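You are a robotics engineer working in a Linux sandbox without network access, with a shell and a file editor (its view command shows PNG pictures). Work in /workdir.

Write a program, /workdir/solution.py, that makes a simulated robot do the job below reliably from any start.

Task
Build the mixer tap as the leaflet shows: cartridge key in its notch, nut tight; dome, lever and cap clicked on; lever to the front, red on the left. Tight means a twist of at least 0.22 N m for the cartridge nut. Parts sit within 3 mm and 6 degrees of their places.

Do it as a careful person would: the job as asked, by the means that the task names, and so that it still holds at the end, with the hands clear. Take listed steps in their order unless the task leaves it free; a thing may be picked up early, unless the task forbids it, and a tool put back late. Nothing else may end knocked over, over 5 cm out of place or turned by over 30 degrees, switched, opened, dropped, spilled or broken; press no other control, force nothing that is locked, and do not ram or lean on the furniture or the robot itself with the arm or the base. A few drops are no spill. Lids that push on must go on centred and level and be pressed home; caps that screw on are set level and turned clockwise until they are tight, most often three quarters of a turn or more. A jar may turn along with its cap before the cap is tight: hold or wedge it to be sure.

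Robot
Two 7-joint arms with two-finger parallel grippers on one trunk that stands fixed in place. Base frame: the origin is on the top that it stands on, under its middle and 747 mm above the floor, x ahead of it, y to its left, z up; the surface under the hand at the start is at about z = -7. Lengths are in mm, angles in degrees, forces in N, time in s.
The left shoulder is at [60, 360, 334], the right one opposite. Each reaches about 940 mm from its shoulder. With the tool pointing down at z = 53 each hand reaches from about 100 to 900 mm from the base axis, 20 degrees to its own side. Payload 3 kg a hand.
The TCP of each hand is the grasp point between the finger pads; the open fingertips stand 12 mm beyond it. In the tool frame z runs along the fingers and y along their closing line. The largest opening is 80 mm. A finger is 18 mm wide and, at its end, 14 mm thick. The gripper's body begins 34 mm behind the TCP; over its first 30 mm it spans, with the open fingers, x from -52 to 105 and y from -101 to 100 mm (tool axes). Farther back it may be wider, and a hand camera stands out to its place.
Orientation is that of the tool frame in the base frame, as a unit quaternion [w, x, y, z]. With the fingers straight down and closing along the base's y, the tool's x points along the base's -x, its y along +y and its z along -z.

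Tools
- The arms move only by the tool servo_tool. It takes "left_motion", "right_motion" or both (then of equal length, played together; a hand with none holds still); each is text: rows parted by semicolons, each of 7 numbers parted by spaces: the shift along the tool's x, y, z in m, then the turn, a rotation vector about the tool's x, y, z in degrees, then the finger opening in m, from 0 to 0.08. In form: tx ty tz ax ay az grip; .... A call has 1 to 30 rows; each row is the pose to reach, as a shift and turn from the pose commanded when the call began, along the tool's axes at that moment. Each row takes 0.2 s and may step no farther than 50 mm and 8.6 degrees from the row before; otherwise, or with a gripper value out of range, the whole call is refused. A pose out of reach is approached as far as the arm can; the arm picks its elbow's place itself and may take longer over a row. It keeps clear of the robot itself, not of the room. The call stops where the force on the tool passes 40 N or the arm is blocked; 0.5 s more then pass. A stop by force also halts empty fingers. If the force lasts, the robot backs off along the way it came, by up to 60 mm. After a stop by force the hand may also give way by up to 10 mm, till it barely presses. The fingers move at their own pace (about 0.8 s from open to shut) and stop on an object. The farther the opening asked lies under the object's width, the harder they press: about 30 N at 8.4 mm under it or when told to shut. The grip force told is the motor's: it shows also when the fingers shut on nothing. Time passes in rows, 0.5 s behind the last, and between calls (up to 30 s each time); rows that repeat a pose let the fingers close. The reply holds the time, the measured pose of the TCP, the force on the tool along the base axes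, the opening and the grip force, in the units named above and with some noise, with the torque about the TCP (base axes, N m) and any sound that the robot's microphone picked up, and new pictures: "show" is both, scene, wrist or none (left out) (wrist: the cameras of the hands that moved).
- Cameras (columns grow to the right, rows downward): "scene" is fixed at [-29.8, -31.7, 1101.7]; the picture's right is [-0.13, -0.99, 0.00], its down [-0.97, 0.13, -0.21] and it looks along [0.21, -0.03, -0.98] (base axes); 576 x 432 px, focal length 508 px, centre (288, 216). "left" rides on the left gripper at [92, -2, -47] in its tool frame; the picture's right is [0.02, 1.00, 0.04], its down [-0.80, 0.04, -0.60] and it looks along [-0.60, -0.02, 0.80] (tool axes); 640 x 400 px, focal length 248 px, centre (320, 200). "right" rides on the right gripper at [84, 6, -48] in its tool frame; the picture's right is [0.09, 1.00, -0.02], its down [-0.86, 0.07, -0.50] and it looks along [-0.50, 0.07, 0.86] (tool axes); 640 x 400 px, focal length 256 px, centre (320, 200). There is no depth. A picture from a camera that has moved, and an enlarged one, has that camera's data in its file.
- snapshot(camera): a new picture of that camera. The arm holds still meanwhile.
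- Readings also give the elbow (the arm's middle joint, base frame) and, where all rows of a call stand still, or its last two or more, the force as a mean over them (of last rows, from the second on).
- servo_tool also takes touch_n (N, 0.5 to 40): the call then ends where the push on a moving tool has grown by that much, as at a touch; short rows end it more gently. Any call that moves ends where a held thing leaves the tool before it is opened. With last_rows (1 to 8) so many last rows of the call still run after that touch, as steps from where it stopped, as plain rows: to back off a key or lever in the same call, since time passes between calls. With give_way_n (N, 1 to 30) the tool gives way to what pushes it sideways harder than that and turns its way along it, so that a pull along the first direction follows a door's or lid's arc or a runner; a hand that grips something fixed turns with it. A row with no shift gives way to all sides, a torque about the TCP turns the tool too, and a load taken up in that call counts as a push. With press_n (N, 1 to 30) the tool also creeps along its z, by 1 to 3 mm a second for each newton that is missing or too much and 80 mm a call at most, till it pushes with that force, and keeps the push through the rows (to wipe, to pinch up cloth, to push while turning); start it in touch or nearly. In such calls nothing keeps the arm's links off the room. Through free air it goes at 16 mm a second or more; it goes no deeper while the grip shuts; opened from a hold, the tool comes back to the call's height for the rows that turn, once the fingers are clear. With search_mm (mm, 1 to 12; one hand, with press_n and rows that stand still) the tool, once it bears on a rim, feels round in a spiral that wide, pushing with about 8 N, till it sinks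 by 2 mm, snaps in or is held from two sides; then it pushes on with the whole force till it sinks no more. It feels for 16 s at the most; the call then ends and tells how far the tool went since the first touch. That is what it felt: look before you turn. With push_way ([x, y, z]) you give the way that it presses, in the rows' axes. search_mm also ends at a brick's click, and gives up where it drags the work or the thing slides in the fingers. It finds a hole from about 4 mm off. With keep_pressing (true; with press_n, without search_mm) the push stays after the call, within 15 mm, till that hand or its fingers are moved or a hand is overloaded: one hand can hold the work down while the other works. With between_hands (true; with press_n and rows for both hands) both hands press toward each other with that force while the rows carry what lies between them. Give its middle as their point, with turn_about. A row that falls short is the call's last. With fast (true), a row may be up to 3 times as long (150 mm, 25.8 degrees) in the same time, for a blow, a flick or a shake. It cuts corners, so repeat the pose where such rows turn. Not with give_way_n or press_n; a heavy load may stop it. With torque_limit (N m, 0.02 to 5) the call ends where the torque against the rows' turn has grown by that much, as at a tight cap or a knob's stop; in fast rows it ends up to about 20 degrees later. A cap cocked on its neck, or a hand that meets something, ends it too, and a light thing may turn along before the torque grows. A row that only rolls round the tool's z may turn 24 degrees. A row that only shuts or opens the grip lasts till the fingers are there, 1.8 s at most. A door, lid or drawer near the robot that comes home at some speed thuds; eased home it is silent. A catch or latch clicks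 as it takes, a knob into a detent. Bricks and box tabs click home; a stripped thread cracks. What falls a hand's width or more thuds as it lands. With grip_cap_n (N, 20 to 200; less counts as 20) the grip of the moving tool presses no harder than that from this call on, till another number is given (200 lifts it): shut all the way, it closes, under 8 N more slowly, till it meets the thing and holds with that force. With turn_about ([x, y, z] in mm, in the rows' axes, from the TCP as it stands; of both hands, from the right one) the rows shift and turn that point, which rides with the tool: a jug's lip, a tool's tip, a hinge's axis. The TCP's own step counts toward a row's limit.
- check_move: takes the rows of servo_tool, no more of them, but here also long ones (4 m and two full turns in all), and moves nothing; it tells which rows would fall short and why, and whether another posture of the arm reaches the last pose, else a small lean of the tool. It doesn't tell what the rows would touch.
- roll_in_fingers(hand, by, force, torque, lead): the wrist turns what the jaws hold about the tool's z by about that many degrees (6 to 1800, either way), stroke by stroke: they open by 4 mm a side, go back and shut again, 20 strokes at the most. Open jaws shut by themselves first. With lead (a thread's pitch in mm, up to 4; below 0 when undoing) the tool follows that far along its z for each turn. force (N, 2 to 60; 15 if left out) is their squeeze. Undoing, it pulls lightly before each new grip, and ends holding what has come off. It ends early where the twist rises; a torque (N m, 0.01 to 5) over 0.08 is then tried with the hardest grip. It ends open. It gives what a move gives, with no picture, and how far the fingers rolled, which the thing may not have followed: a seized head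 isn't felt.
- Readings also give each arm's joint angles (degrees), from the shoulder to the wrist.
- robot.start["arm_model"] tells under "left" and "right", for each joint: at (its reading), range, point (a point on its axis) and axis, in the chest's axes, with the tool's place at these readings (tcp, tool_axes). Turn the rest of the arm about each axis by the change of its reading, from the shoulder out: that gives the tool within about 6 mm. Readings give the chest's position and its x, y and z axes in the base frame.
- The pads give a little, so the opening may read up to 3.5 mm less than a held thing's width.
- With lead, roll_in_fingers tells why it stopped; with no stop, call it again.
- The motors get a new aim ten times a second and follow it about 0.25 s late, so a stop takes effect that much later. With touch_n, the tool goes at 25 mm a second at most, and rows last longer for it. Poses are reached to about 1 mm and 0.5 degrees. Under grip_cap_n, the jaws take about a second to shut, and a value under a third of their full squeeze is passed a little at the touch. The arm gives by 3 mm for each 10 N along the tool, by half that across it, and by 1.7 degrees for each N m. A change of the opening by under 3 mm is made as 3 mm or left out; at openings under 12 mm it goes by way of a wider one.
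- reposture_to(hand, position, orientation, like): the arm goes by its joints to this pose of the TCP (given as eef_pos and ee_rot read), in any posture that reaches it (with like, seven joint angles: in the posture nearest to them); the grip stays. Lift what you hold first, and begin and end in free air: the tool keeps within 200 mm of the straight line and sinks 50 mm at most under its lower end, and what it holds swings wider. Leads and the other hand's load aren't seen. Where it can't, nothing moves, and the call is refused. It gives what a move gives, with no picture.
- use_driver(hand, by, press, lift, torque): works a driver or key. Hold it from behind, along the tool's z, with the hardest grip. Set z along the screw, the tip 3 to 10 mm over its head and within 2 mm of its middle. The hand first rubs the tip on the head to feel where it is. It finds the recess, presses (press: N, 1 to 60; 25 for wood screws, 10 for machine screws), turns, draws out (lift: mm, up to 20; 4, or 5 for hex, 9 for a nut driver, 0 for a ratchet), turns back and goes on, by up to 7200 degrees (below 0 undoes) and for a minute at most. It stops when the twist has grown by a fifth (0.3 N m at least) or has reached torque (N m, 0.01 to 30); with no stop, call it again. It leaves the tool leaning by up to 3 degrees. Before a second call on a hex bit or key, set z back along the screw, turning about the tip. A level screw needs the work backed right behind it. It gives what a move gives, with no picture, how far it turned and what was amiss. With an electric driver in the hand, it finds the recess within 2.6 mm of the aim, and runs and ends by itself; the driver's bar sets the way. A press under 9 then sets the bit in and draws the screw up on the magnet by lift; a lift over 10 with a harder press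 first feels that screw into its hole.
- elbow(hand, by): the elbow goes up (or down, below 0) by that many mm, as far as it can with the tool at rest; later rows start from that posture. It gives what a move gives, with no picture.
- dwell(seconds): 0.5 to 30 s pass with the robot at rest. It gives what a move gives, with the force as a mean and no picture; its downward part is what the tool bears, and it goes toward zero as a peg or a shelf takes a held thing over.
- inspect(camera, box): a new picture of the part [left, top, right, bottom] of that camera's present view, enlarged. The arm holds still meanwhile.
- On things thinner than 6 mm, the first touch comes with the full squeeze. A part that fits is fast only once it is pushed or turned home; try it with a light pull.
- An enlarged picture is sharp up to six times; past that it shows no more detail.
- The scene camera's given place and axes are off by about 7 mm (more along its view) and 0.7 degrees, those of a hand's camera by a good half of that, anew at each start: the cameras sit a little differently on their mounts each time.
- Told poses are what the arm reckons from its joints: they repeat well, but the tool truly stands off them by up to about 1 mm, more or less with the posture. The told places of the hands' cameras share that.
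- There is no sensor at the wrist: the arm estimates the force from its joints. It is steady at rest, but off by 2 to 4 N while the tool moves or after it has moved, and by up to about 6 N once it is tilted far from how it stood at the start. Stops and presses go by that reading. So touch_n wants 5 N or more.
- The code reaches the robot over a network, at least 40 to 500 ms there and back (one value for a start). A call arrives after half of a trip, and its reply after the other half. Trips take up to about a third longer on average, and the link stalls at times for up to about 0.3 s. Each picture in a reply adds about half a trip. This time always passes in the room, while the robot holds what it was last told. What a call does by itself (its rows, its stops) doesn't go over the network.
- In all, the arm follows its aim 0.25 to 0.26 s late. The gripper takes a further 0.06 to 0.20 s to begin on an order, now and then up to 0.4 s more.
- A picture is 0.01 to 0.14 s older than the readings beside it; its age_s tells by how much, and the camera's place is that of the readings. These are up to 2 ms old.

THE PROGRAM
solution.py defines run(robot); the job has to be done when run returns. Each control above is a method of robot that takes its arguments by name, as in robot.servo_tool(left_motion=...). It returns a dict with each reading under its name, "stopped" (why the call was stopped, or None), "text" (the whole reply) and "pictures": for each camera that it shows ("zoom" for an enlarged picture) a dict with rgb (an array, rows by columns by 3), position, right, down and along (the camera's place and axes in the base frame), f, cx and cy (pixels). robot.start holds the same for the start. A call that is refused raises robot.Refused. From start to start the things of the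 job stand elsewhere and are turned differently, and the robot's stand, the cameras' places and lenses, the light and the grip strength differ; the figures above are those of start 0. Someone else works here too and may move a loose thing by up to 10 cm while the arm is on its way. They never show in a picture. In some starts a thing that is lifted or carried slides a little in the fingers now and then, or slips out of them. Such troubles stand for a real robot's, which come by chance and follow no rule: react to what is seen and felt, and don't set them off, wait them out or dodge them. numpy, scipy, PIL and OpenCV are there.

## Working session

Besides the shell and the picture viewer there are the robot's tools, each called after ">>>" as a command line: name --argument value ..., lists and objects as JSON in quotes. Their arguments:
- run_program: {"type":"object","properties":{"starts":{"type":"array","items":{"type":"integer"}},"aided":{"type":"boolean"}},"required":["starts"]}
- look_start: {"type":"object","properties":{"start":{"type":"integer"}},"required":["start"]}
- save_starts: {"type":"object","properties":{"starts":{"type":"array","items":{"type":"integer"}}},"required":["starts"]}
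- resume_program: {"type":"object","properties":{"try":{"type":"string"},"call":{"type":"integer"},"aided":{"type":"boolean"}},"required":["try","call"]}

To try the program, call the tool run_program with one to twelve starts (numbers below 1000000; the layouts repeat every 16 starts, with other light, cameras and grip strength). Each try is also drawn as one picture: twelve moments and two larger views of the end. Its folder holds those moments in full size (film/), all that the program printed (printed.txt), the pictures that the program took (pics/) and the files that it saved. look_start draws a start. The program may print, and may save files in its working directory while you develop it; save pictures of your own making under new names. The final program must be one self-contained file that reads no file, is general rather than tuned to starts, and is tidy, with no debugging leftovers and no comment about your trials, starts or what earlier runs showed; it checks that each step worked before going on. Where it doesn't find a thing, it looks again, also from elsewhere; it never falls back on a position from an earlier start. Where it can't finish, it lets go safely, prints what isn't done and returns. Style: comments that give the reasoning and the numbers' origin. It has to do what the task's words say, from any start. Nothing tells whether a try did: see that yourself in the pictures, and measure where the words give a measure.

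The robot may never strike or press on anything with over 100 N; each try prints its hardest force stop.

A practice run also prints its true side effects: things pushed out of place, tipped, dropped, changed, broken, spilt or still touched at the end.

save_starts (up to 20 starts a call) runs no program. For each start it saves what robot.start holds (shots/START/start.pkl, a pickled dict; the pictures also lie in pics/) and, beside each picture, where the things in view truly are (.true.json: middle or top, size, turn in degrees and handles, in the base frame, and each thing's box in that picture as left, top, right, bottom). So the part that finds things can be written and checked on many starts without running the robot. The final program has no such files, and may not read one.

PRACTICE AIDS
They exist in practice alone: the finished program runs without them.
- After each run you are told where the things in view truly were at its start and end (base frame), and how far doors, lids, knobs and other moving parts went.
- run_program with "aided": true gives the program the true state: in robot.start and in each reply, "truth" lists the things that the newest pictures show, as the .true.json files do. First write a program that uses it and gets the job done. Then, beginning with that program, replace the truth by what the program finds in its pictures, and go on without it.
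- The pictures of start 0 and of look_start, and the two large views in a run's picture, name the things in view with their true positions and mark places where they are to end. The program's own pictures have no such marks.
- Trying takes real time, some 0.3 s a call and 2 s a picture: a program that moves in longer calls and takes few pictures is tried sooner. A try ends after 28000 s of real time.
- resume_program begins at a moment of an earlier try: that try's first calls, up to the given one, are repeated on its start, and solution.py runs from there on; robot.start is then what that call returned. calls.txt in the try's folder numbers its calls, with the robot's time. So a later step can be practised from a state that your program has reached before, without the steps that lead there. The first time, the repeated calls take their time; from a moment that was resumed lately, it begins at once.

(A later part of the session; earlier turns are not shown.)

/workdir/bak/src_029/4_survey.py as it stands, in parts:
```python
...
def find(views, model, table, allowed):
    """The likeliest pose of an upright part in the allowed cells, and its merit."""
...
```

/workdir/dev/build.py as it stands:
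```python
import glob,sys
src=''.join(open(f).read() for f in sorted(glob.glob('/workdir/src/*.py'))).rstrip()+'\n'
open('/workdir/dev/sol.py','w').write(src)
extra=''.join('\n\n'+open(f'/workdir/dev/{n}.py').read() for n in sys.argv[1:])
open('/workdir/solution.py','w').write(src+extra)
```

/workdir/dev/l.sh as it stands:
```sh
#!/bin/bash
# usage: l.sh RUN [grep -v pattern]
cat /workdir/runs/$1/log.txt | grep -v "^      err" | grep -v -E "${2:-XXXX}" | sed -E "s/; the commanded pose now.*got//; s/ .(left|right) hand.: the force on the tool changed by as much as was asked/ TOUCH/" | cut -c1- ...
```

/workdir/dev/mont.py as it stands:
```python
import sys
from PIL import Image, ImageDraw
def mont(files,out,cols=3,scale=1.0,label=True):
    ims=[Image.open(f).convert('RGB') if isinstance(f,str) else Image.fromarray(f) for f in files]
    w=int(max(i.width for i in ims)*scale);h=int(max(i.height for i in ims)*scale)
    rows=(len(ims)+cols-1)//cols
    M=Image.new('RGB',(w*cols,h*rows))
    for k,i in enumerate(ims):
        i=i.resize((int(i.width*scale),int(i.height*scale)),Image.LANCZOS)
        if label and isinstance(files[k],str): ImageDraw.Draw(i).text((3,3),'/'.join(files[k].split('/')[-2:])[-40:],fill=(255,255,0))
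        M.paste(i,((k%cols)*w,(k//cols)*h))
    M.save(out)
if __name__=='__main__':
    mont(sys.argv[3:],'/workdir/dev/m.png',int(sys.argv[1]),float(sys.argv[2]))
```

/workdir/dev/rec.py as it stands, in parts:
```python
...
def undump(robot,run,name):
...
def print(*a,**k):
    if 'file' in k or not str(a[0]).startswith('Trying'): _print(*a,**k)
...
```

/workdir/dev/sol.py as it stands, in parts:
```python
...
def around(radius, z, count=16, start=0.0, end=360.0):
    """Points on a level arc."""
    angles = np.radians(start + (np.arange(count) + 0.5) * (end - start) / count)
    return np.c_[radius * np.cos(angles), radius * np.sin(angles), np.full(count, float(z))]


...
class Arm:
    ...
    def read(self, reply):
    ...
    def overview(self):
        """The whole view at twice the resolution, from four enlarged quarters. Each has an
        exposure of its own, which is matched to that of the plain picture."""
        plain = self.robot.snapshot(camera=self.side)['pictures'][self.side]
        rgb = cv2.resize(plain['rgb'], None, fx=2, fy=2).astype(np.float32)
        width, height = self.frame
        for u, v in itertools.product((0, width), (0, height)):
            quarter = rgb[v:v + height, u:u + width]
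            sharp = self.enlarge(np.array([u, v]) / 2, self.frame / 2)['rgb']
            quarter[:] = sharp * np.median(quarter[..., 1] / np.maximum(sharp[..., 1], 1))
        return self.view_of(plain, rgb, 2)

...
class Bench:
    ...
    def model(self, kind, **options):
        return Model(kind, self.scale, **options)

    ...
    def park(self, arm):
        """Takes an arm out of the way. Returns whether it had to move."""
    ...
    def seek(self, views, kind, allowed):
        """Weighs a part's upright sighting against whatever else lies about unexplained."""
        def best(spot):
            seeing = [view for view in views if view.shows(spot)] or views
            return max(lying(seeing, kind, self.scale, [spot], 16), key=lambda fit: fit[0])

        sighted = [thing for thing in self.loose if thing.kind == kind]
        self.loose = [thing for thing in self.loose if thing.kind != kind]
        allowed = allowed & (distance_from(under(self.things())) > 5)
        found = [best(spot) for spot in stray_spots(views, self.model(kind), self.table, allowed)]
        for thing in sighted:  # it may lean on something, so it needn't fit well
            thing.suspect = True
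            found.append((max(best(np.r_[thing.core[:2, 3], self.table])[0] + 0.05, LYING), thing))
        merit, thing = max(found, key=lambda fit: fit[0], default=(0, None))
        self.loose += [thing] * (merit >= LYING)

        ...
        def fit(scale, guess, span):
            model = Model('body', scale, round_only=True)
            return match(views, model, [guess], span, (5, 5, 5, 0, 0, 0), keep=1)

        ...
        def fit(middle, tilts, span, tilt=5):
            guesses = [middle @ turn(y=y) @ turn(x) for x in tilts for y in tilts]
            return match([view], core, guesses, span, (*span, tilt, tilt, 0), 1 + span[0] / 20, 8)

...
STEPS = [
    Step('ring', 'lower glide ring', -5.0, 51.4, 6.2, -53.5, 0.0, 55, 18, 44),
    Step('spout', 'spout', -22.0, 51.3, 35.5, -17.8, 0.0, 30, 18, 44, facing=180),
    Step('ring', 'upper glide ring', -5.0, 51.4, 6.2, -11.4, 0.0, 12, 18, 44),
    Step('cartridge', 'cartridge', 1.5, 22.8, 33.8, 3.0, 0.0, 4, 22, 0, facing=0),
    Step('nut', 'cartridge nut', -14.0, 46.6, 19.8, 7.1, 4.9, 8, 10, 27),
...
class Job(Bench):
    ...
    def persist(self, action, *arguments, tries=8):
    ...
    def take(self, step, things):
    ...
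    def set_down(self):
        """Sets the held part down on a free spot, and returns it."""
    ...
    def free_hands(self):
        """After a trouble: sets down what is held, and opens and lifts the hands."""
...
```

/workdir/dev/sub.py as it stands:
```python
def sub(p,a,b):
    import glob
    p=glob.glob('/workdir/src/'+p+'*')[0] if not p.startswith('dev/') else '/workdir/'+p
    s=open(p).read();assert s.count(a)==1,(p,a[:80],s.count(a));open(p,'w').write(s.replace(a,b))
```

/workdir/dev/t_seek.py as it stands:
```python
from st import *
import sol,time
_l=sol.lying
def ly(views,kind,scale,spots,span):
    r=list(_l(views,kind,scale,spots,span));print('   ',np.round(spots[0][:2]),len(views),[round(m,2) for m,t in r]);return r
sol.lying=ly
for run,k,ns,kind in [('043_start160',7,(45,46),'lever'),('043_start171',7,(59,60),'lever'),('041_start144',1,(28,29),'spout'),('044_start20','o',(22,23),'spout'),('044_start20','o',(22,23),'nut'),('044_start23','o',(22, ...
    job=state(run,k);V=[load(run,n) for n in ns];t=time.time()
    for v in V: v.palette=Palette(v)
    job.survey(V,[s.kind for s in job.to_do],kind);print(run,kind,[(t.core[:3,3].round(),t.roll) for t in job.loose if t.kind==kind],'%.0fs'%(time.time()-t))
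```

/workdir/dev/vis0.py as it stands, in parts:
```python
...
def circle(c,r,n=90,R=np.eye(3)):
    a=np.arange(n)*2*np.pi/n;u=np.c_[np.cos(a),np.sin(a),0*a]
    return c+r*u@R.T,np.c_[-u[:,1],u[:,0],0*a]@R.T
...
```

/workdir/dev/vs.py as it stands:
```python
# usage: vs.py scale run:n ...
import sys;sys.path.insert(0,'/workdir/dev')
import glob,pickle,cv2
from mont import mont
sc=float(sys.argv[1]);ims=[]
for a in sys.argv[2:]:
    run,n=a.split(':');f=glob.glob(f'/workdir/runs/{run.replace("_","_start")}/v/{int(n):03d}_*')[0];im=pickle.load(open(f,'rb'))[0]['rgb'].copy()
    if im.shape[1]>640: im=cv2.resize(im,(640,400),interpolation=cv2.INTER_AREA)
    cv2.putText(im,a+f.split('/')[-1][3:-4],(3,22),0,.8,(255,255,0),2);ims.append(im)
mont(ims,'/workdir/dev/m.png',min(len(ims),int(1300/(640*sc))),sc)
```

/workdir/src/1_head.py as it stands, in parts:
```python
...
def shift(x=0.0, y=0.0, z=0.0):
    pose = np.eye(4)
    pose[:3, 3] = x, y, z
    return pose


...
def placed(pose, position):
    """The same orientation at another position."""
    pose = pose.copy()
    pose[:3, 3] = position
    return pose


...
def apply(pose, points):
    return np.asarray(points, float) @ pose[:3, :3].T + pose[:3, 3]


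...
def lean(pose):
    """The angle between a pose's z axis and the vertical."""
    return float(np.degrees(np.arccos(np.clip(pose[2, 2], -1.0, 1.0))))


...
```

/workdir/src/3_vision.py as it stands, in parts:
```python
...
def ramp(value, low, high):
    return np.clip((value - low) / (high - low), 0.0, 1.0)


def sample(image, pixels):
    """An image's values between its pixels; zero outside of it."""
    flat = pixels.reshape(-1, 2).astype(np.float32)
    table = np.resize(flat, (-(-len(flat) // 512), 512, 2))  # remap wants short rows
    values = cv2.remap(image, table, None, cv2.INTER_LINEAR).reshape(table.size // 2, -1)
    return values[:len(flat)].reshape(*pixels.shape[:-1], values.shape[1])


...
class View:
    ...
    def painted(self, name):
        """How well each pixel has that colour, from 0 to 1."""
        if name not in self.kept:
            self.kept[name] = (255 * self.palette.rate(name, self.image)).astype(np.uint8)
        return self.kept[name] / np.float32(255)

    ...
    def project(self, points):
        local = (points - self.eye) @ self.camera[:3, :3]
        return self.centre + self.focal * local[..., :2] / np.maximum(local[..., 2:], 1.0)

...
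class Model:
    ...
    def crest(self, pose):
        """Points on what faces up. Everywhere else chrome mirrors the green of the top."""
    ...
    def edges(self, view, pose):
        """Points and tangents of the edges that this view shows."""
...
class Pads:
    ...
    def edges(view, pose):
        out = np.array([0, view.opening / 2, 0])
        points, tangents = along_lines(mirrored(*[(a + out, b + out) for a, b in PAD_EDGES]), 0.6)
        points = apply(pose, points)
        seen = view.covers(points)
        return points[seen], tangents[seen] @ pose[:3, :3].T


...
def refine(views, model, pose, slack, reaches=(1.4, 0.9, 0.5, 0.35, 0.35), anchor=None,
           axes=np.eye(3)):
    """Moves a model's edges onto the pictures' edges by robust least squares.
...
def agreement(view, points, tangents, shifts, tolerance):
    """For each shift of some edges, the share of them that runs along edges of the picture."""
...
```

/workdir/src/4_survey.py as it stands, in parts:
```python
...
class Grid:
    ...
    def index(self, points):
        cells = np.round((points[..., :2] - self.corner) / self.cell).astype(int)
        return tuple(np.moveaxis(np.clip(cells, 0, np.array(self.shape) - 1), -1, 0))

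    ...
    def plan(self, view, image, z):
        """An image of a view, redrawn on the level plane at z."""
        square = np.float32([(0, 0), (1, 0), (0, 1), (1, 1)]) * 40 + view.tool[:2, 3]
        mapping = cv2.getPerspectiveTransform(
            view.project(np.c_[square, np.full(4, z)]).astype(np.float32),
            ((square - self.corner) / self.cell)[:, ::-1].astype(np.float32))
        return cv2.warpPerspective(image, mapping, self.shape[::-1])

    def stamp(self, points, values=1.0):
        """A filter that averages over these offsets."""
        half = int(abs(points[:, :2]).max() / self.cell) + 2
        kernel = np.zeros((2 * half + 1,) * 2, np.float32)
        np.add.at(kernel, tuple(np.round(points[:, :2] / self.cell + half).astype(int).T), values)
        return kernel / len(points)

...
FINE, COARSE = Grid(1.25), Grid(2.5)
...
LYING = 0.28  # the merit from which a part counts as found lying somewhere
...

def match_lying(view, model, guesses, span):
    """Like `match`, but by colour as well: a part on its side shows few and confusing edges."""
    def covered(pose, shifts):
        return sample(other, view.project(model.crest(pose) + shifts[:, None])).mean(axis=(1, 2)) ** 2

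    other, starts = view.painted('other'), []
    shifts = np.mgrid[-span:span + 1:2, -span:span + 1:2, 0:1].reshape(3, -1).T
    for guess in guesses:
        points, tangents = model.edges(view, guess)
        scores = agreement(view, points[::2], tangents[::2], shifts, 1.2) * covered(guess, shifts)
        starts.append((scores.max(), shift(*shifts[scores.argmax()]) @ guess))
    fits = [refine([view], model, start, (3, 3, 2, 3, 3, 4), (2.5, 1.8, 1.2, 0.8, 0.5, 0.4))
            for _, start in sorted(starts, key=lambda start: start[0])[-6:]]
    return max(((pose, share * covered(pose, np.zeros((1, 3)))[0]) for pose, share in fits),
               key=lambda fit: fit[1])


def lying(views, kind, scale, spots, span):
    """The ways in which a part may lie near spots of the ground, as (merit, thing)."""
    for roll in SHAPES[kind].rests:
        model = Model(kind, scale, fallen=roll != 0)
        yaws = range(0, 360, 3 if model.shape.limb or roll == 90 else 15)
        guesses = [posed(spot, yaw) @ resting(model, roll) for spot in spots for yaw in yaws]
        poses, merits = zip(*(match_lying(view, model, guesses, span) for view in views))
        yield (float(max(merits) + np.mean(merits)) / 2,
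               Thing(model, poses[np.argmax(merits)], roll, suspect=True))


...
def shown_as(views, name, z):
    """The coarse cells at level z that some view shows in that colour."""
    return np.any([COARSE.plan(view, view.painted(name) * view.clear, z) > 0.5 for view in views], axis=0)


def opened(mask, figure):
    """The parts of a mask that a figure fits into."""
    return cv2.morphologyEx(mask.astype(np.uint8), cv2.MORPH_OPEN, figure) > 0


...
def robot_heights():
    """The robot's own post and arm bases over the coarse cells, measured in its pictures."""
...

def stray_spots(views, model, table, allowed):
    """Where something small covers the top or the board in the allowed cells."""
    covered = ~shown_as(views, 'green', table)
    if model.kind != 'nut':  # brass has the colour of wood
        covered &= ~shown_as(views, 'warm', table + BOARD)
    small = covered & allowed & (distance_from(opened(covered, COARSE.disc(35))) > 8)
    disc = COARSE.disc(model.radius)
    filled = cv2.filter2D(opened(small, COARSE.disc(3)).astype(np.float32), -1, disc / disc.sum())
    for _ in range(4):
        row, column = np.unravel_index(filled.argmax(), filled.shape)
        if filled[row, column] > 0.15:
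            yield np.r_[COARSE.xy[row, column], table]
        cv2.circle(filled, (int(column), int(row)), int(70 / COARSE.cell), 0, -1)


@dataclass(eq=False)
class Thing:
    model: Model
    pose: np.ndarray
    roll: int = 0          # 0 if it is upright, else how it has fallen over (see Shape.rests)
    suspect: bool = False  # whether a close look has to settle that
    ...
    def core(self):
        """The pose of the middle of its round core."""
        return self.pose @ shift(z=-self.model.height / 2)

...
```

View /workdir/dev/m.png

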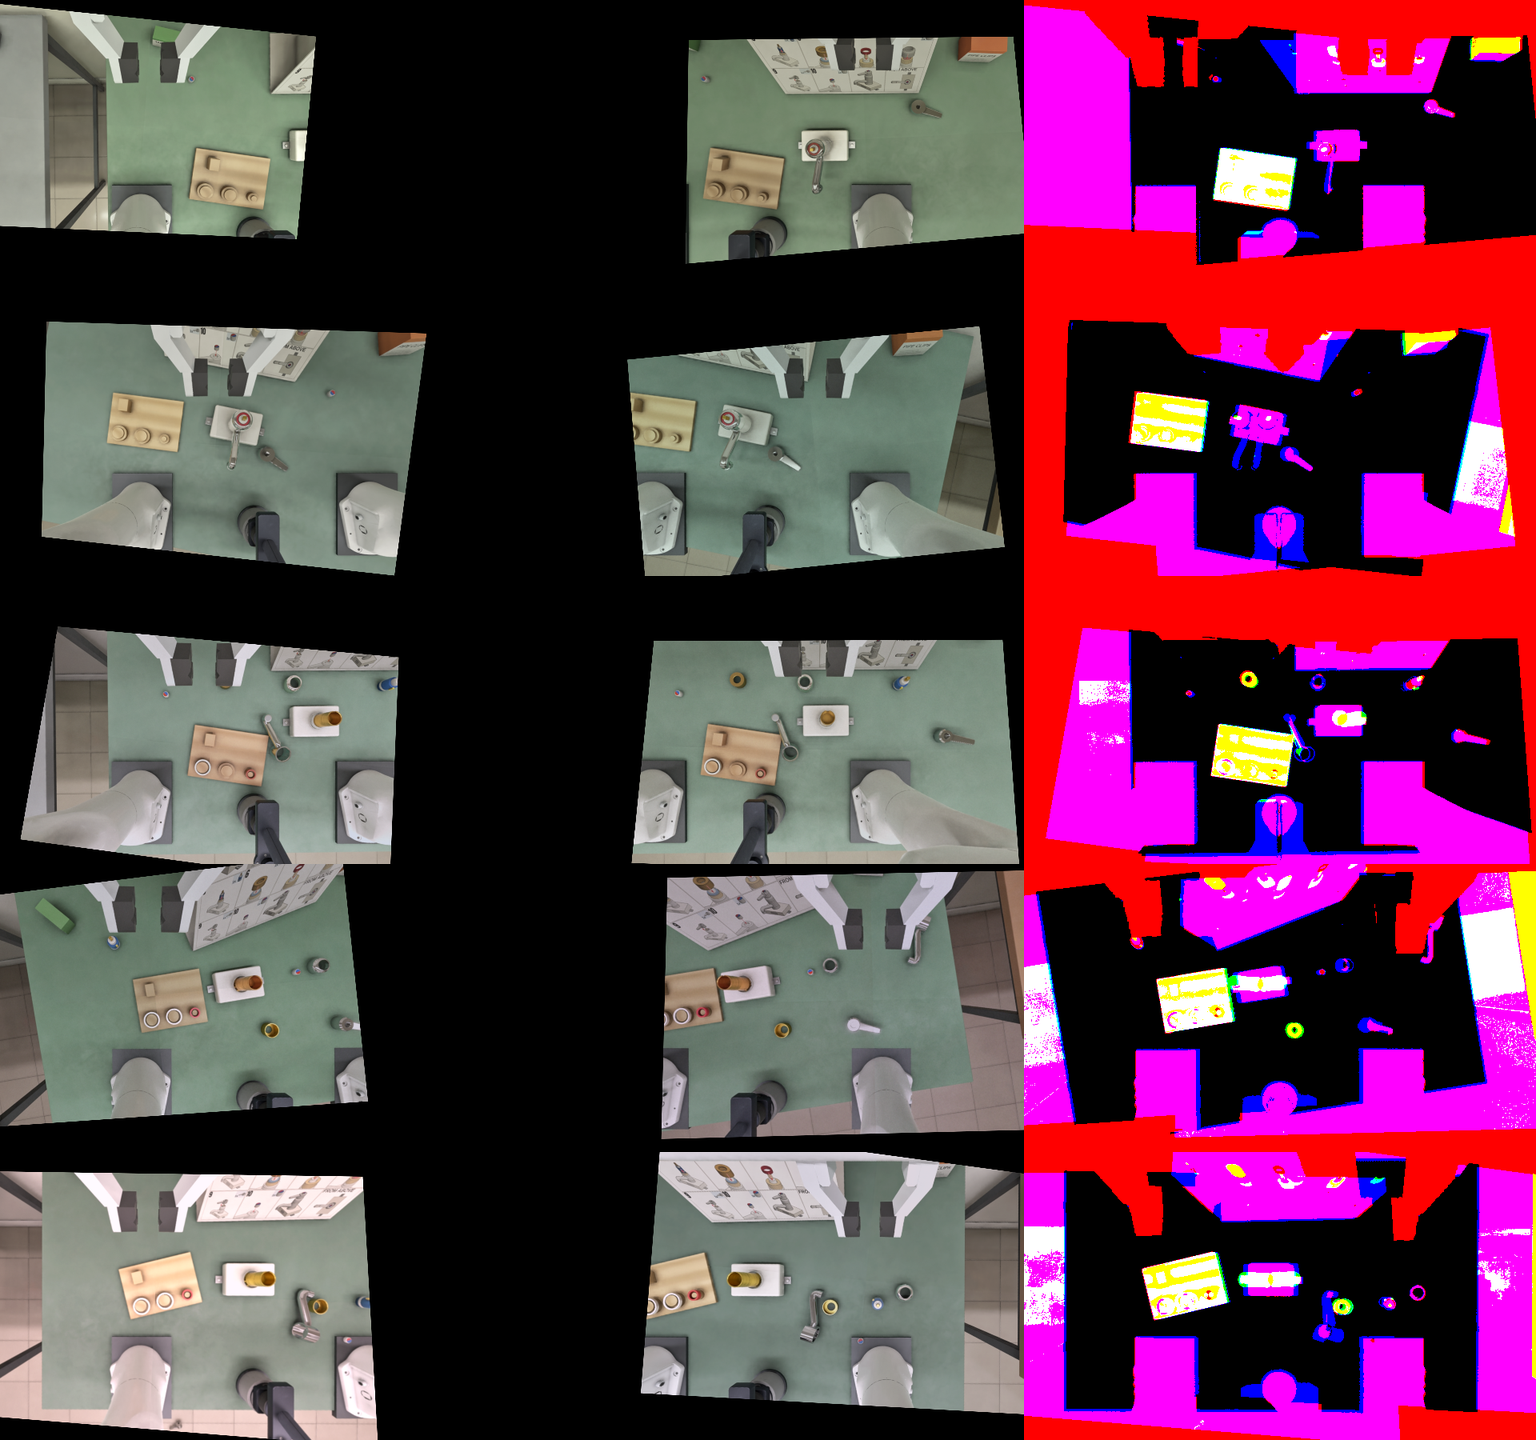

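```bash
cd /workdir && cat > /tmp/e.py <<'E'
from sub import sub
import re
s=open('/workdir/src/4_survey.py').read()
a=s.index('def stray_spots');b=s.index('@dataclass(eq=False)')
s=s[:a]+'''def stray_spots(views, model, table, allowed):
    """Where something of a part's size lies with bare ground round it, in the allowed cells."""
    name = 'green' if model.kind == 'nut' else 'ground'  # brass has the colour of wood
    disc, ring = COARSE.disc(model.radius), COARSE.stamp(around(1.2 * model.radius + 15, 0, 48))
    score = np.zeros(COARSE.shape, np.float32)
    for view in views:
        bare, covered = (COARSE.plan(view, share * view.clear, table + model.height / 2)
                         for share in (view.painted(name), 1 - view.painted(name)))
        score = np.maximum(score, cv2.filter2D(covered, -1, disc / disc.sum())
                           * cv2.filter2D(bare, -1, ring))
    # Where no green shows over an area wider than the board, the top has ended.
    score *= allowed & ~opened(~shown_as(views, 'green', table), COARSE.disc(95))
    for _ in range(4):
        row, column = np.unravel_index(score.argmax(), score.shape)
        if score[row, column] > 0.12:
            yield np.r_[COARSE.xy[row, column], table]
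        cv2.circle(score, (int(column), int(row)), int(60 / COARSE.cell), 0, -1)


'''+s[b:]
open('/workdir/src/4_survey.py','w').write(s)
sub('6','''        for thing in sighted:  # it may lean on something, so it needn't fit well
            thing.suspect = True
            found.append((max(best(np.r_[thing.core[:2, 3], self.table])[0] + 0.05, LYING), thing))
''','''        for thing in sighted:  # it may lean on something, so it needn't fit well
            merit, other = best(np.r_[thing.core[:2, 3], self.table])
            thing.suspect = True
            found.append((max(merit + 0.05, LYING), other if other.roll and merit > LYING else thing))
''')
sub('5','''        """The whole view at twice the resolution, from four enlarged quarters. Each has an
        exposure of its own, which is matched to that of the plain picture."""''','''        """The whole view at twice the resolution, from four enlarged quarters. Each has an
        exposure of its own, so its brightness is matched to that of the plain picture."""''')
E
dev/py /tmp/e.py && python3 dev/build.py && dev/py dev/t_seek.py
```

```text
    [ 405. -472.] 1 [0.24, 0.24, 0.18, 0.77]
    [140. 282.] 1 [0.13, 0.23, 0.2, 0.18]
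    [ 558. -672.] 1 [0.2, 0.42, 0.34, 0.28]
    [ 140. -428.] 1 [0.13, 0.22, 0.21, 0.18]
    [ 151. -149.] 2 [0.1, 0.17, 0.19, 0.12]
043_start160 lever [(array([ 402., -467.,    8.]), 180)] 16s
    [220. -25.] 2 [0.28, 0.28, 0.21, 0.69]
    [ 548. -465.] 2 [0.25, 0.46, 0.45, 0.28]
    [140. 278.] 2 [0.15, 0.35, 0.34, 0.21]
    [ 140. -278.] 2 [0.15, 0.38, 0.33, 0.21]
    [220. -28.] 2 [0.29, 0.29, 0.2, 0.69]
043_start171 lever [(array([220., -28.,   8.]), 180)] 24s
    [ -68. -280.] 2 [0.19, 0.25, 0.25, 0.19]
    [ 138. -418.] 2 [0.13, 0.19, 0.26, 0.1]
    [-68. 275.] 2 [0.18, 0.21, 0.24, 0.14]
    [ 138. -272.] 2 [0.15, 0.3, 0.28, 0.14]
    [183. -75.] 2 [0.54, 0.1, 0.15, 0.72]
041_start144 spout [(array([187., -71.,  16.]), 180)] 33s
    [140. 288.] 2 [0.19, 0.19, 0.21, 0.12]
    [ 142. -262.] 2 [0.19, 0.12, 0.14, 0.11]
    [140. 422.] 1 [0.13, 0.16, 0.26, 0.1]
    [ 140. -422.] 1 [0.15, 0.22, 0.15, 0.11]
044_start20 spout [] 25s
    [220. -48.] 2 [0.57, 0.84]
    [262. 172.] 2 [0.53, 0.44]
    [362. 360.] 1 [0.1, 0.14]
    [ 140. -428.] 1 [0.07, 0.05]
    [220. -51.] 2 [0.57, 0.85]
044_start20 nut [(array([220., -49.,  11.]), 180)] 15s
    [ 175. -135.] 2 [0.19, 0.18, 0.48, 0.18]
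    [ 282. -152.] 2 [0.19, 0.11, 0.18, 0.14]
    [142. 425.] 1 [0.19, 0.28, 0.15, 0.13]
    [142. 285.] 2 [0.19, 0.16, 0.2, 0.14]
    [348. 367.] 2 [0.22, 0.25, 0.22, 0.16]
044_start23 spout [(array([ 180., -143.,   26.]), -90)] 31s
    [ 170. -130.] 2 [0.19, 0.19]
    [ 252. -198.] 2 [0.72, 0.8]
    [ 165. -190.] 2 [0.12, 0.08]
    [142. 430.] 1 [0.06, 0.09]
    [ 256. -199.] 2 [0.74, 0.78]
044_start23 nut [(array([ 256., -199.,   12.]), 180)] 16s
    [ 402. -132.] 2 [0.63, 0.51, 0.72]
    [ 435. -460.] 1 [0.33, 0.64, 0.38]
    [335. -25.] 2 [0.32, 0.75, 0.31]
    [ 212. -335.] 2 [0.2, 0.6, 0.35]
    [ 402. -132.] 2 [0.67, 0.44, 0.73]
044_start20 cap [(array([ 401., -131.,    7.]), 180)] 18s
    [ 172. -135.] 2 [0.23, 0.28]
    [ 265. -342.] 2 [0.64, 0.14]
    [ 290. -150.] 2 [0.28, 0.12]
    [ 148. -260.] 2 [0.24, 0.22]
    [ 268. -343.] 2 [0.64, 0.12]
044_start23 cartridge [(array([ 268., -343.,   20.]), 0)] 20s
```

```bash
cd /workdir && cat > /tmp/e.py <<'E'
from sub import sub
sub('4','around(1.2 * model.radius + 15, 0, 48)','around(1.5 * model.radius + 6, 0, 48)')
sub('4','''                           * cv2.filter2D(bare, -1, ring))''','''                           * ramp(cv2.filter2D(bare, -1, ring), 0.35, 0.9))''')
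sub('4','''    score *= allowed & ~opened(~shown_as(views, 'green', table), COARSE.disc(95))
''','''    top = ~opened(~shown_as(views, 'green', table), COARSE.disc(95))
    score *= allowed & top & (robot_heights() == 0)
''')
s=open('/workdir/src/4_survey.py').read()
a=s.index('def match_lying');b=s.index('def lying')
s=s[:a]+'''def match_lying(view, model, guesses, span):
    """Like `match`, but by colour as well: a part on its side shows few and confusing edges."""
    def stands_out(pose, shifts):
        halo = apply(placed(view.camera, apply(pose, (0, 0, -model.height / 2))), outline)
        on, off = (sample(image, view.project(points + shifts[:, None])).mean(axis=(1, 2))
                   for image, points in ((other, model.crest(pose)), (ground, halo)))
        return on ** 2 * ramp(off, 0.0, 0.7)

    other, ground, starts = view.painted('other'), view.painted('ground'), []
    outline = around(np.hypot(model.radius, model.height / 2) + 4, 0)
    shifts = np.mgrid[-span:span + 1:2, -span:span + 1:2, 0:1].reshape(3, -1).T
    for guess in guesses:
        points, tangents = model.edges(view, guess)
        scores = agreement(view, points[::2], tangents[::2], shifts, 1.2)
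        scores *= stands_out(guess, shifts)
        starts.append((scores.max(), shift(*shifts[scores.argmax()]) @ guess))
    fits = [refine([view], model, start, (3, 3, 2, 3, 3, 4), (2.5, 1.8, 1.2, 0.8, 0.5, 0.4))
            for _, start in sorted(starts, key=lambda start: start[0])[-6:]]
    return max(((pose, share * stands_out(pose, np.zeros((1, 3)))[0]) for pose, share in fits),
               key=lambda fit: fit[1])


'''+s[b:]
open('/workdir/src/4_survey.py','w').write(s)
E
dev/py /tmp/e.py && cat > dev/x6.py <<'E'
# resume a recorded failure: chosen by the tap's place in the first picture's time
CASES={'043_start171':7,'043_start160':7,'041_start144':1}
def run(robot):
    name,k,todo=open('/workdir/dev/case.txt').read().split()
    job=undump(robot,name,k);job.stale=True
    if todo!='-':
        job.to_do=[STEPS[int(c)] for c in todo]
    try:
        job.free_hands()
        if todo=='-': job.persist(job.fit,job.to_do[0],tries=2)
        else:
            st=job.to_do[0];job.take(st,job.find(st));job.set_down()
        print('done')
    except job.troubles as t: print('TROUBLE',t)
    for a in job.arms: job.park(a)
E
echo "043_start171 7 -" > dev/case.txt; python3 dev/build.py rec x6 guard; W=170 dev/l.sh 043_start171 | grep -A14 "^ #700 "
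```

```text
 #700 check_move l 26   every row is in reach
 #701 s l 11  [262.2,-118.1,97.4] w43.8 F[0,0,1] T[0.09,0.01,-0.01] q[38,21,27,133,-18,28,-30] 
 #702 s l 9  [290.5,-46.8,108.4] w0.0 F[-1,-1,2] T[0.14,-0.01,0.06] q[28,13,30,144,-13,25,-45] heard: thud | stopped in row 7 (left hand): the held thing left the tool; t
TROUBLE the left hand was held up (stopped in row 7 (left hand): the held thing left the tool)
 #703 s l 3  [290.4,-47.0,108.4] w0.0 F[0,2,1] T[-0.03,0.12,0.12] q[28,13,30,144,-13,25,-45] 
 #704 s l 3  [290.4,-46.9,108.3] w54.1 F[0,2,1] T[-0.04,0.14,0.14] q[28,13,30,144,-13,25,-45] 
 #705 s l 5  [290.7,-46.7,147.4] w54.1 F[1,2,-2] T[-0.16,0.15,-0.01] q[26,6,34,144,-5,30,-51] 
 #706 check_move l 25   every row is in reach
 #707 s l 9  [369.5,52.6,235.7] w54.1 F[0,0,0] T[-0.12,0.08,-0.02] q[19,-12,26,147,9,44,-61] 
 #708 s l 8  [415.6,175.9,323.8] w54.1 F[-2,1,0] T[-0.09,-0.09,-0.17] q[8,-27,18,146,10,59,-42] 
 #709 s l 8  [420.6,299.3,400.2] w54.1 F[0,0,1] T[-0.09,-0.03,-0.03] q[-10,-37,16,142,10,74,0] 
 #710 s l 1  [420.7,299.1,400.1] w54.1 F[0,0,1] T[-0.07,-0.04,-0.04] q[-10,-37,16,142,10,74,0] 
 #711 check_move l 4   every row is in reach
 #712 s l 8  [379.5,322.4,392.6] w14.1 F[1,1,0] T[-0.06,-0.02,0.38] q[-12,-19,15,128,5,106,0] 
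 #713 s l 1  [379.0,322.3,386.0] w14.1 F[2,2,3] T[-0.07,-0.11,0.34] q[-12,-19,15,128,5,105,0] 
```

>>> resume_program --try "043_start171" --call 705

```text
start 171: the program ran to its end; ended at 1341 s after 170 calls; force stops 0; side effects: none; picture: runs/049_start171/film.png
truly, at the start (base frame, mm): glide ring middle [284.0, 422.0, 15.0], turned -95.0 degrees; swivel spout middle [382.0, 299.0, 25.0], turned 163.0 degrees; glide ring middle [274.0, 352.0, 15.0], turned 83.0 degrees; mixer cartridge middle [264.0, -110.0, 25.0], turned 28.0 degrees; heat stop ring middle [266.0, 283.0, 16.0], turned -97.0 degrees; cartridge nut middle [20.0, -99.0, 3.0], turned 50.0 degrees; dome cover middle [428.0, 69.0, 7.0], turned -72.0 degrees; mixer lever middle [196.0, -216.0, 10.0], turned -43.0 degrees; red and blue index cap middle [212.0, 150.0, 0.0], turned -177.0 degrees; leaflet middle [583.0, 60.0, 126.0], turned -101.0 degrees; tap parts board middle [319.0, 346.0, 10.0], turned -97.0 degrees
truly, at the end (base frame, mm): glide ring middle [306.0, 63.0, 76.0], turned -169.0 degrees; swivel spout middle [255.0, 73.0, 65.0], turned -102.0 degrees; glide ring middle [306.0, 63.0, 34.0], turned 71.0 degrees; mixer cartridge middle [308.0, 63.0, 95.0], turned -101.0 degrees; heat stop ring middle [309.0, 63.0, 110.0], turned -110.0 degrees; cartridge nut middle [-5.0, -110.0, 3.0], turned 32.0 degrees; dome cover middle [431.0, 75.0, 7.0], turned -73.0 degrees; mixer lever middle [267.0, -178.0, 7.0], turned 46.0 degrees; red and blue index cap middle [410.0, -239.0, 0.0], turned 135.0 degrees
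TROUBLE the hands have no room to pass the lever on
```

```bash
cd /workdir && W=200 dev/l.sh 049_start171 "check_move" | awk '/^LOCATE/{f=1} f||/^LYING|FIND/' | head -70
```

```text
LYING lever [1, 2] [ 355. -170.] {0: 0.35, 90: 0.21, -90: 0.21, 180: 0.6}
LYING lever [1, 2] [302. 162.] {0: 0.19, 90: 0.18, -90: 0.18, 180: 0.24}
LYING lever [1, 2] [180. 160.] {0: 0.12, 90: 0.13, -90: 0.06, 180: 0.09}
LYING lever [1, 2] [182.  40.] {0: 0.12, 90: 0.15, -90: 0.11, 180: 0.09}
LYING lever [1, 2] [ 354. -154.] {0: 0.34, 90: 0.23, -90: 0.22, 180: 0.61}
  FIND cap [411.8 -236.9 7.8|y-44.0 l0.0] 
  FIND lever [354.1 -154.5 -5.2|y49.1 l1.4] 180
LYING lever [3] [ 354. -154.] {0: 0.27, 90: 0.09, -90: 0.2, 180: 0.59}
LOCATE lever v3 [354.1 -154.5 -5.2|y49.1 l1.4] -> [352.2 -156.4 -4.7|y49.9 l2.7] 0 True
PLAN right 60 [352.6 -155.7 12.3|y33.2 l2.7] rel [0.0 0.0 -17.0|y16.7 l0.0] ASIDE
 #712 s r 3  [354.5,-154.0,71.8] w54.1 F[-1,2,0] T[-0.17,-0.07,0.02] q[10,7,22,162,-11,14,10] 
 #713 s r 6 {'touch_n': 8} [352.7,-155.6,42.1] w54.1 F[0,1,0] T[0.06,-0.12,0.09] q[16,13,13,160,-23,11,19] 
 #714 s r 10 {'touch_n': 8} [352.7,-155.9,12.7] w54.1 F[2,2,0] T[-0.14,0.21,0.11] q[22,20,6,157,-32,6,26] 
 #715 s r 3  [352.7,-155.9,12.7] w44.0 F[2,2,0] T[-0.13,0.2,0.11] q[22,20,6,157,-32,6,26] 
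 #716 s r 6  [352.8,-155.6,32.5] w44.0 F[0,1,-1] T[0.04,0.01,-0.19] q[17,16,12,159,-28,10,23] 
 #718 s r 9  [371.3,-91.7,213.2] w44.0 F[0,2,-1] T[-0.1,-0.15,-0.24] q[13,-13,29,150,7,44,-6] 
 #719 s r 7  [380.0,0.5,347.2] w44.0 F[1,0,-1] T[0.08,-0.18,0.02] q[16,-12,31,127,5,66,-9] 
 #720 reposture_to r 1 {'hand': 'right', 'position': [380.2021555495255, 0.6438663922970378, 347.32940411851524], 'orientation': [-0.016075155287773948, -0.44725345149918105, 0.8940785636383328, -0.01
 #721 s r 1  [380.2,0.3,347.4] w44.0 F[0,0,-1] T[0.03,-0.02,-0.08] q[43,-10,5,128,0,65,-5] 
 #723 s l 8  [326.6,633.5,383.9] w14.1 F[-3,0,-1] T[-0.04,-0.13,-0.01] q[-41,-32,-4,142,-2,70,8] 
 #724 s l 8  [406.6,447.2,358.4] w14.1 F[0,2,1] T[-0.16,0.07,-0.06] q[-25,-36,10,148,6,67,6] 
 #725 s l 8  [376.9,259.9,332.6] w14.1 F[-1,1,2] T[-0.06,-0.01,-0.09] q[-6,-43,22,155,16,67,4] 
 #726 s l 1  [377.2,260.3,329.9] w14.1 F[-1,2,1] T[-0.19,0.02,-0.03] q[-6,-42,22,155,16,66,4] 
 #727 s r 11  [379.9,-16.9,330.6] w44.0 F[-4,-2,-1] T[-0.07,-0.3,-0.56] q[69,-19,-40,155,106,61,-110] 
 #728 s l 13  [378.0,140.0,330.0] w80.0 F[2,3,1] T[0.33,0.34,0.03] q[18,-21,-15,164,91,83,-53] 
   view 4 measure
 #730 s l 3  [378.0,139.9,330.0] w80.0 F[2,4,1] T[0.4,0.33,0.12] q[18,-21,-15,164,91,83,-53] 
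 #731 s l 6  [377.3,199.8,329.4] w80.0 F[1,1,0] T[0.29,0.2,0.01] q[12,-21,-21,163,80,88,-52] 
 #732 s r 8  [381.1,-87.2,333.8] w44.0 F[-3,-2,-2] T[0.03,-0.11,-0.5] q[61,-28,-44,160,92,61,-106] 
 #733 s l 11  [377.2,260.2,330.1] w80.0 F[0,2,2] T[-0.2,0.07,-0.14] q[-6,-42,22,155,16,66,4] 
 #734 s r 11  [381.2,0.6,347.9] w44.0 F[2,0,-1] T[0.12,0.01,-0.16] q[37,-11,11,128,1,65,-5] 
TROUBLE the hands have no room to pass the lever on
 #735 s r 3  [381.1,0.7,347.5] w44.0 F[1,0,0] T[0.14,-0.08,-0.13] q[37,-11,11,128,1,65,-5] 
 #737 s l 8  [408.8,398.4,351.9] w80.0 F[0,0,1] T[-0.05,0.06,-0.06] q[-21,-38,13,150,9,67,5] 
 #738 s l 8  [356.5,590.6,377.3] w80.0 F[-1,-1,1] T[0.11,-0.04,-0.02] q[-37,-32,-1,143,0,69,7] 
 #739 s l 8  [200.1,734.9,400.2] w80.0 F[0,2,0] T[-0.24,-0.06,0.01] q[-53,-29,-14,137,-7,72,7] 
 #740 s l 1  [200.1,734.9,400.2] w80.0 F[0,2,0] T[-0.23,-0.06,0.01] q[-53,-29,-14,137,-7,72,7] 
 #743 s r 7  [357.7,-49.7,279.0] w44.0 F[0,0,-1] T[0.2,-0.01,0.06] q[36,-15,10,143,2,54,-6] 
 #744 s r 6  [326.0,-106.5,177.4] w44.0 F[-1,3,0] T[-0.2,-0.12,0.04] q[32,-14,12,160,4,36,11] 
 #745 s r 6  [290.2,-160.1,105.6] w44.0 F[0,0,0] T[0.06,0.04,-0.14] q[26,-9,17,172,9,19,52] 
 #746 s r 1  [290.2,-159.5,91.6] w44.0 F[-2,1,-2] T[-0.07,-0.28,-0.07] q[26,-5,18,171,8,16,52] 
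 #747 s r 7 {'touch_n': 10} [290.4,-160.0,59.3] w44.0 F[0,3,0] T[-0.22,0.0,0.09] q[24,4,15,170,-4,8,61] 
   view 5 check_hold
HOLD lever v5 [ 0.9  0.  -0.7] [ 0.4 -0.9  0.3] 0.67 w 44.0
 #749 s r 1  [290.9,-160.0,52.9] w44.0 F[0,0,0] T[0.22,0.02,-0.03] q[23,6,16,170,-3,7,58] 
 #750 s r 19 {'touch_n': 8} [291.4,-160.2,12.9] w44.0 F[1,1,-1] T[0.12,0.08,-0.07] q[34,17,4,167,-9,-2,63] stopped in row 19 TOUCH
 #751 s r 3  [291.3,-160.2,12.6] w54.1 F[1,0,0] T[0.2,0.02,-0.04] q[34,17,3,167,-9,-2,63] 
 #752 s r 6  [291.2,-160.4,52.9] w54.1 F[1,0,-1] T[0.13,0.01,-0.18] q[22,6,16,170,-3,7,58] 
SETDOWN lever [289.6 -160.0 -4.4|y-0.0 l3.1]
 #753 s r 3  [291.2,-160.3,52.7] w54.1 F[1,0,-1] T[0.13,0.0,-0.17] q[22,6,16,170,-3,7,58] 
 #754 s r 6  [291.0,-159.9,98.2] w54.1 F[1,1,0] T[0.08,-0.02,-0.27] q[22,-7,22,171,14,18,47] 
 #756 s r 6  [328.7,-185.9,192.8] w54.1 F[-1,2,0] T[-0.19,-0.03,-0.22] q[17,-26,18,167,15,41,46] 
 #757 s r 6  [378.7,-235.9,306.3] w54.1 F[0,0,1] T[0.1,-0.01,-0.08] q[10,-35,10,155,8,62,39] 
 #758 s r 6  [419.9,-299.7,400.1] w54.1 F[-1,1,1] T[0.0,-0.02,-0.08] q[10,-35,-1,142,0,73,10] 
 #759 s r 1  [419.8,-299.6,399.9] w54.1 F[0,1,2] T[-0.07,0.03,-0.03] q[11,-35,-1,142,-1,73,10] 
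 #761 s l 12  [322.2,637.2,396.9] w13.4 F[-2,3,2] T[-0.2,-0.3,0.11] q[-42,-28,-4,135,-1,79,10] 
 #762 s l 9  [402.9,449.3,390.7] w13.4 F[1,1,0] T[-0.18,0.17,0.06] q[-27,-26,8,134,8,88,14] 
 #763 s l 7  [373.8,260.5,383.6] w13.4 F[0,3,1] T[-0.27,-0.14,0.39] q[-15,-28,21,134,18,97,17] 
 #764 s l 6  [276.8,142.5,377.5] w13.4 F[1,2,0] T[-0.11,-0.03,0.13] q[-4,-31,31,136,26,105,17] 
 #765 reposture_to l 1 {'hand': 'left', 'position': [277.13949445015356, 142.58140829422823, 376.8495477804977], 'orientation': [-0.30063866851627397, 0.00011498651485580816, 0.9537381059975555, -5.42
 #766 s l 1  [278.7,143.0,375.9] w13.4 F[0,2,2] T[-0.01,-0.23,0.27] q[22,-26,9,137,20,100,27] 
 #768 s r 6  [365.3,-216.7,393.7] w14.1 F[1,1,0] T[0.04,-0.2,0.04] q[15,-30,5,137,8,88,19] 
 #769 s r 5  [275.5,-149.1,382.8] w14.1 F[-1,0,0] T[0.25,-0.37,-0.19] q[20,-27,10,137,20,101,26] 
 #770 s r 1  [275.5,-149.2,380.6] w14.1 F[0,0,1] T[0.07,-0.35,-0.07] q[20,-27,10,137,20,101,26] 
   view 6 overviews
   view 7 overviews
LYING lever [6, 7] [ 295. -170.] {0: 0.38, 90: 0.27, -90: 0.26, 180: 0.57}
LYING lever [6, 7] [ 548. -470.] {0: 0.24, 90: 0.41, -90: 0.43, 180: 0.25}
LYING lever [6, 7] [208. 128.] {0: 0.1, 90: 0.12, -90: 0.12, 180: 0.09}
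LYING lever [6, 7] [ 235. -158.] {0: 0.05, 90: 0.15, -90: 0.24, 180: 0.06}
```

View /workdir/runs/049_start171/film.png

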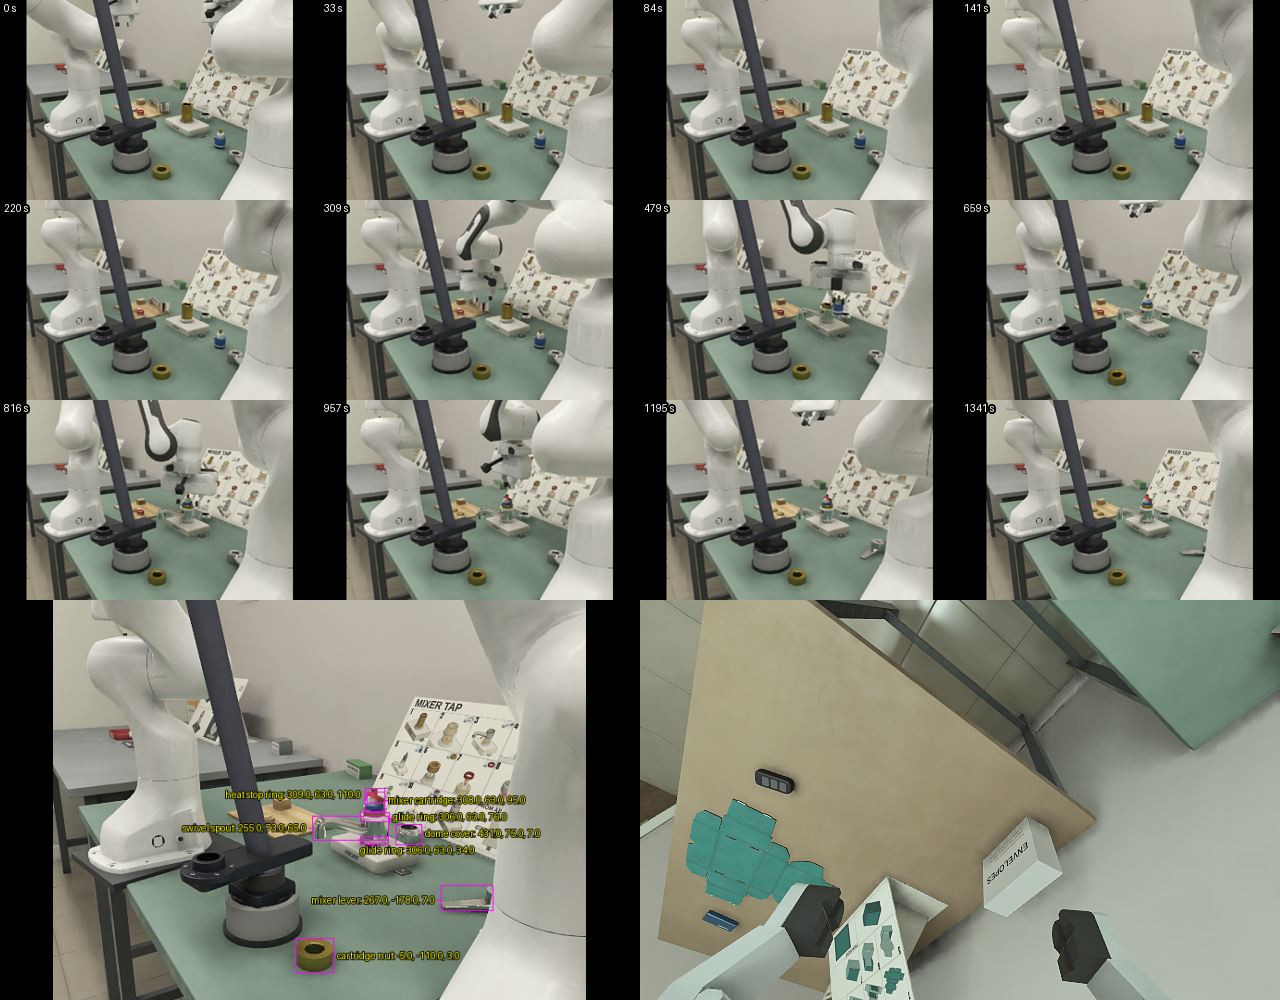

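```bash
cd /workdir && cat > /tmp/e.py <<'E'
from sub import sub
sub('7','''        if lean(thing.pose @ frame) > 90:
''','''        if thing.roll and lean(thing.pose @ frame) > 90:
''')
E
dev/py /tmp/e.py; echo "043_start171 7 78" > dev/case.txt; python3 dev/build.py rec x6 guard; python3 dev/vs.py 0.66 049_171:3 049_171:4 049_171:5
```

```text
(no output)
```

View /workdir/dev/m.png

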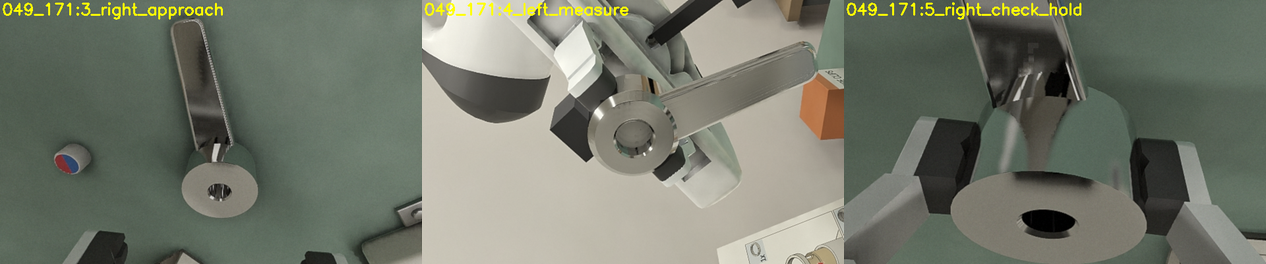

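>>> resume_program --try "043_start171" --call 705

```text
start 171: the program ran to its end; ended at 1215 s after 98 calls; force stops 0; side effects: none; picture: runs/050_start171/film.png
truly, at the start (base frame, mm): glide ring middle [284.0, 422.0, 15.0], turned -95.0 degrees; swivel spout middle [382.0, 299.0, 25.0], turned 163.0 degrees; glide ring middle [274.0, 352.0, 15.0], turned 83.0 degrees; mixer cartridge middle [264.0, -110.0, 25.0], turned 28.0 degrees; heat stop ring middle [266.0, 283.0, 16.0], turned -97.0 degrees; cartridge nut middle [20.0, -99.0, 3.0], turned 50.0 degrees; dome cover middle [428.0, 69.0, 7.0], turned -72.0 degrees; mixer lever middle [196.0, -216.0, 10.0], turned -43.0 degrees; red and blue index cap middle [212.0, 150.0, 0.0], turned -177.0 degrees; leaflet middle [583.0, 60.0, 126.0], turned -101.0 degrees; tap parts board middle [319.0, 346.0, 10.0], turned -97.0 degrees
truly, at the end (base frame, mm): glide ring middle [306.0, 63.0, 76.0], turned -169.0 degrees; swivel spout middle [255.0, 73.0, 65.0], turned -102.0 degrees; glide ring middle [306.0, 63.0, 34.0], turned 71.0 degrees; mixer cartridge middle [308.0, 63.0, 95.0], turned -101.0 degrees; heat stop ring middle [309.0, 63.0, 110.0], turned -110.0 degrees; cartridge nut middle [-5.0, -110.0, 3.0], turned 32.0 degrees; dome cover middle [431.0, 75.0, 7.0], turned -73.0 degrees; mixer lever middle [290.0, -193.0, 10.0], turned 1.0 degrees; red and blue index cap middle [410.0, -239.0, 0.0], turned 135.0 degrees
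done
```

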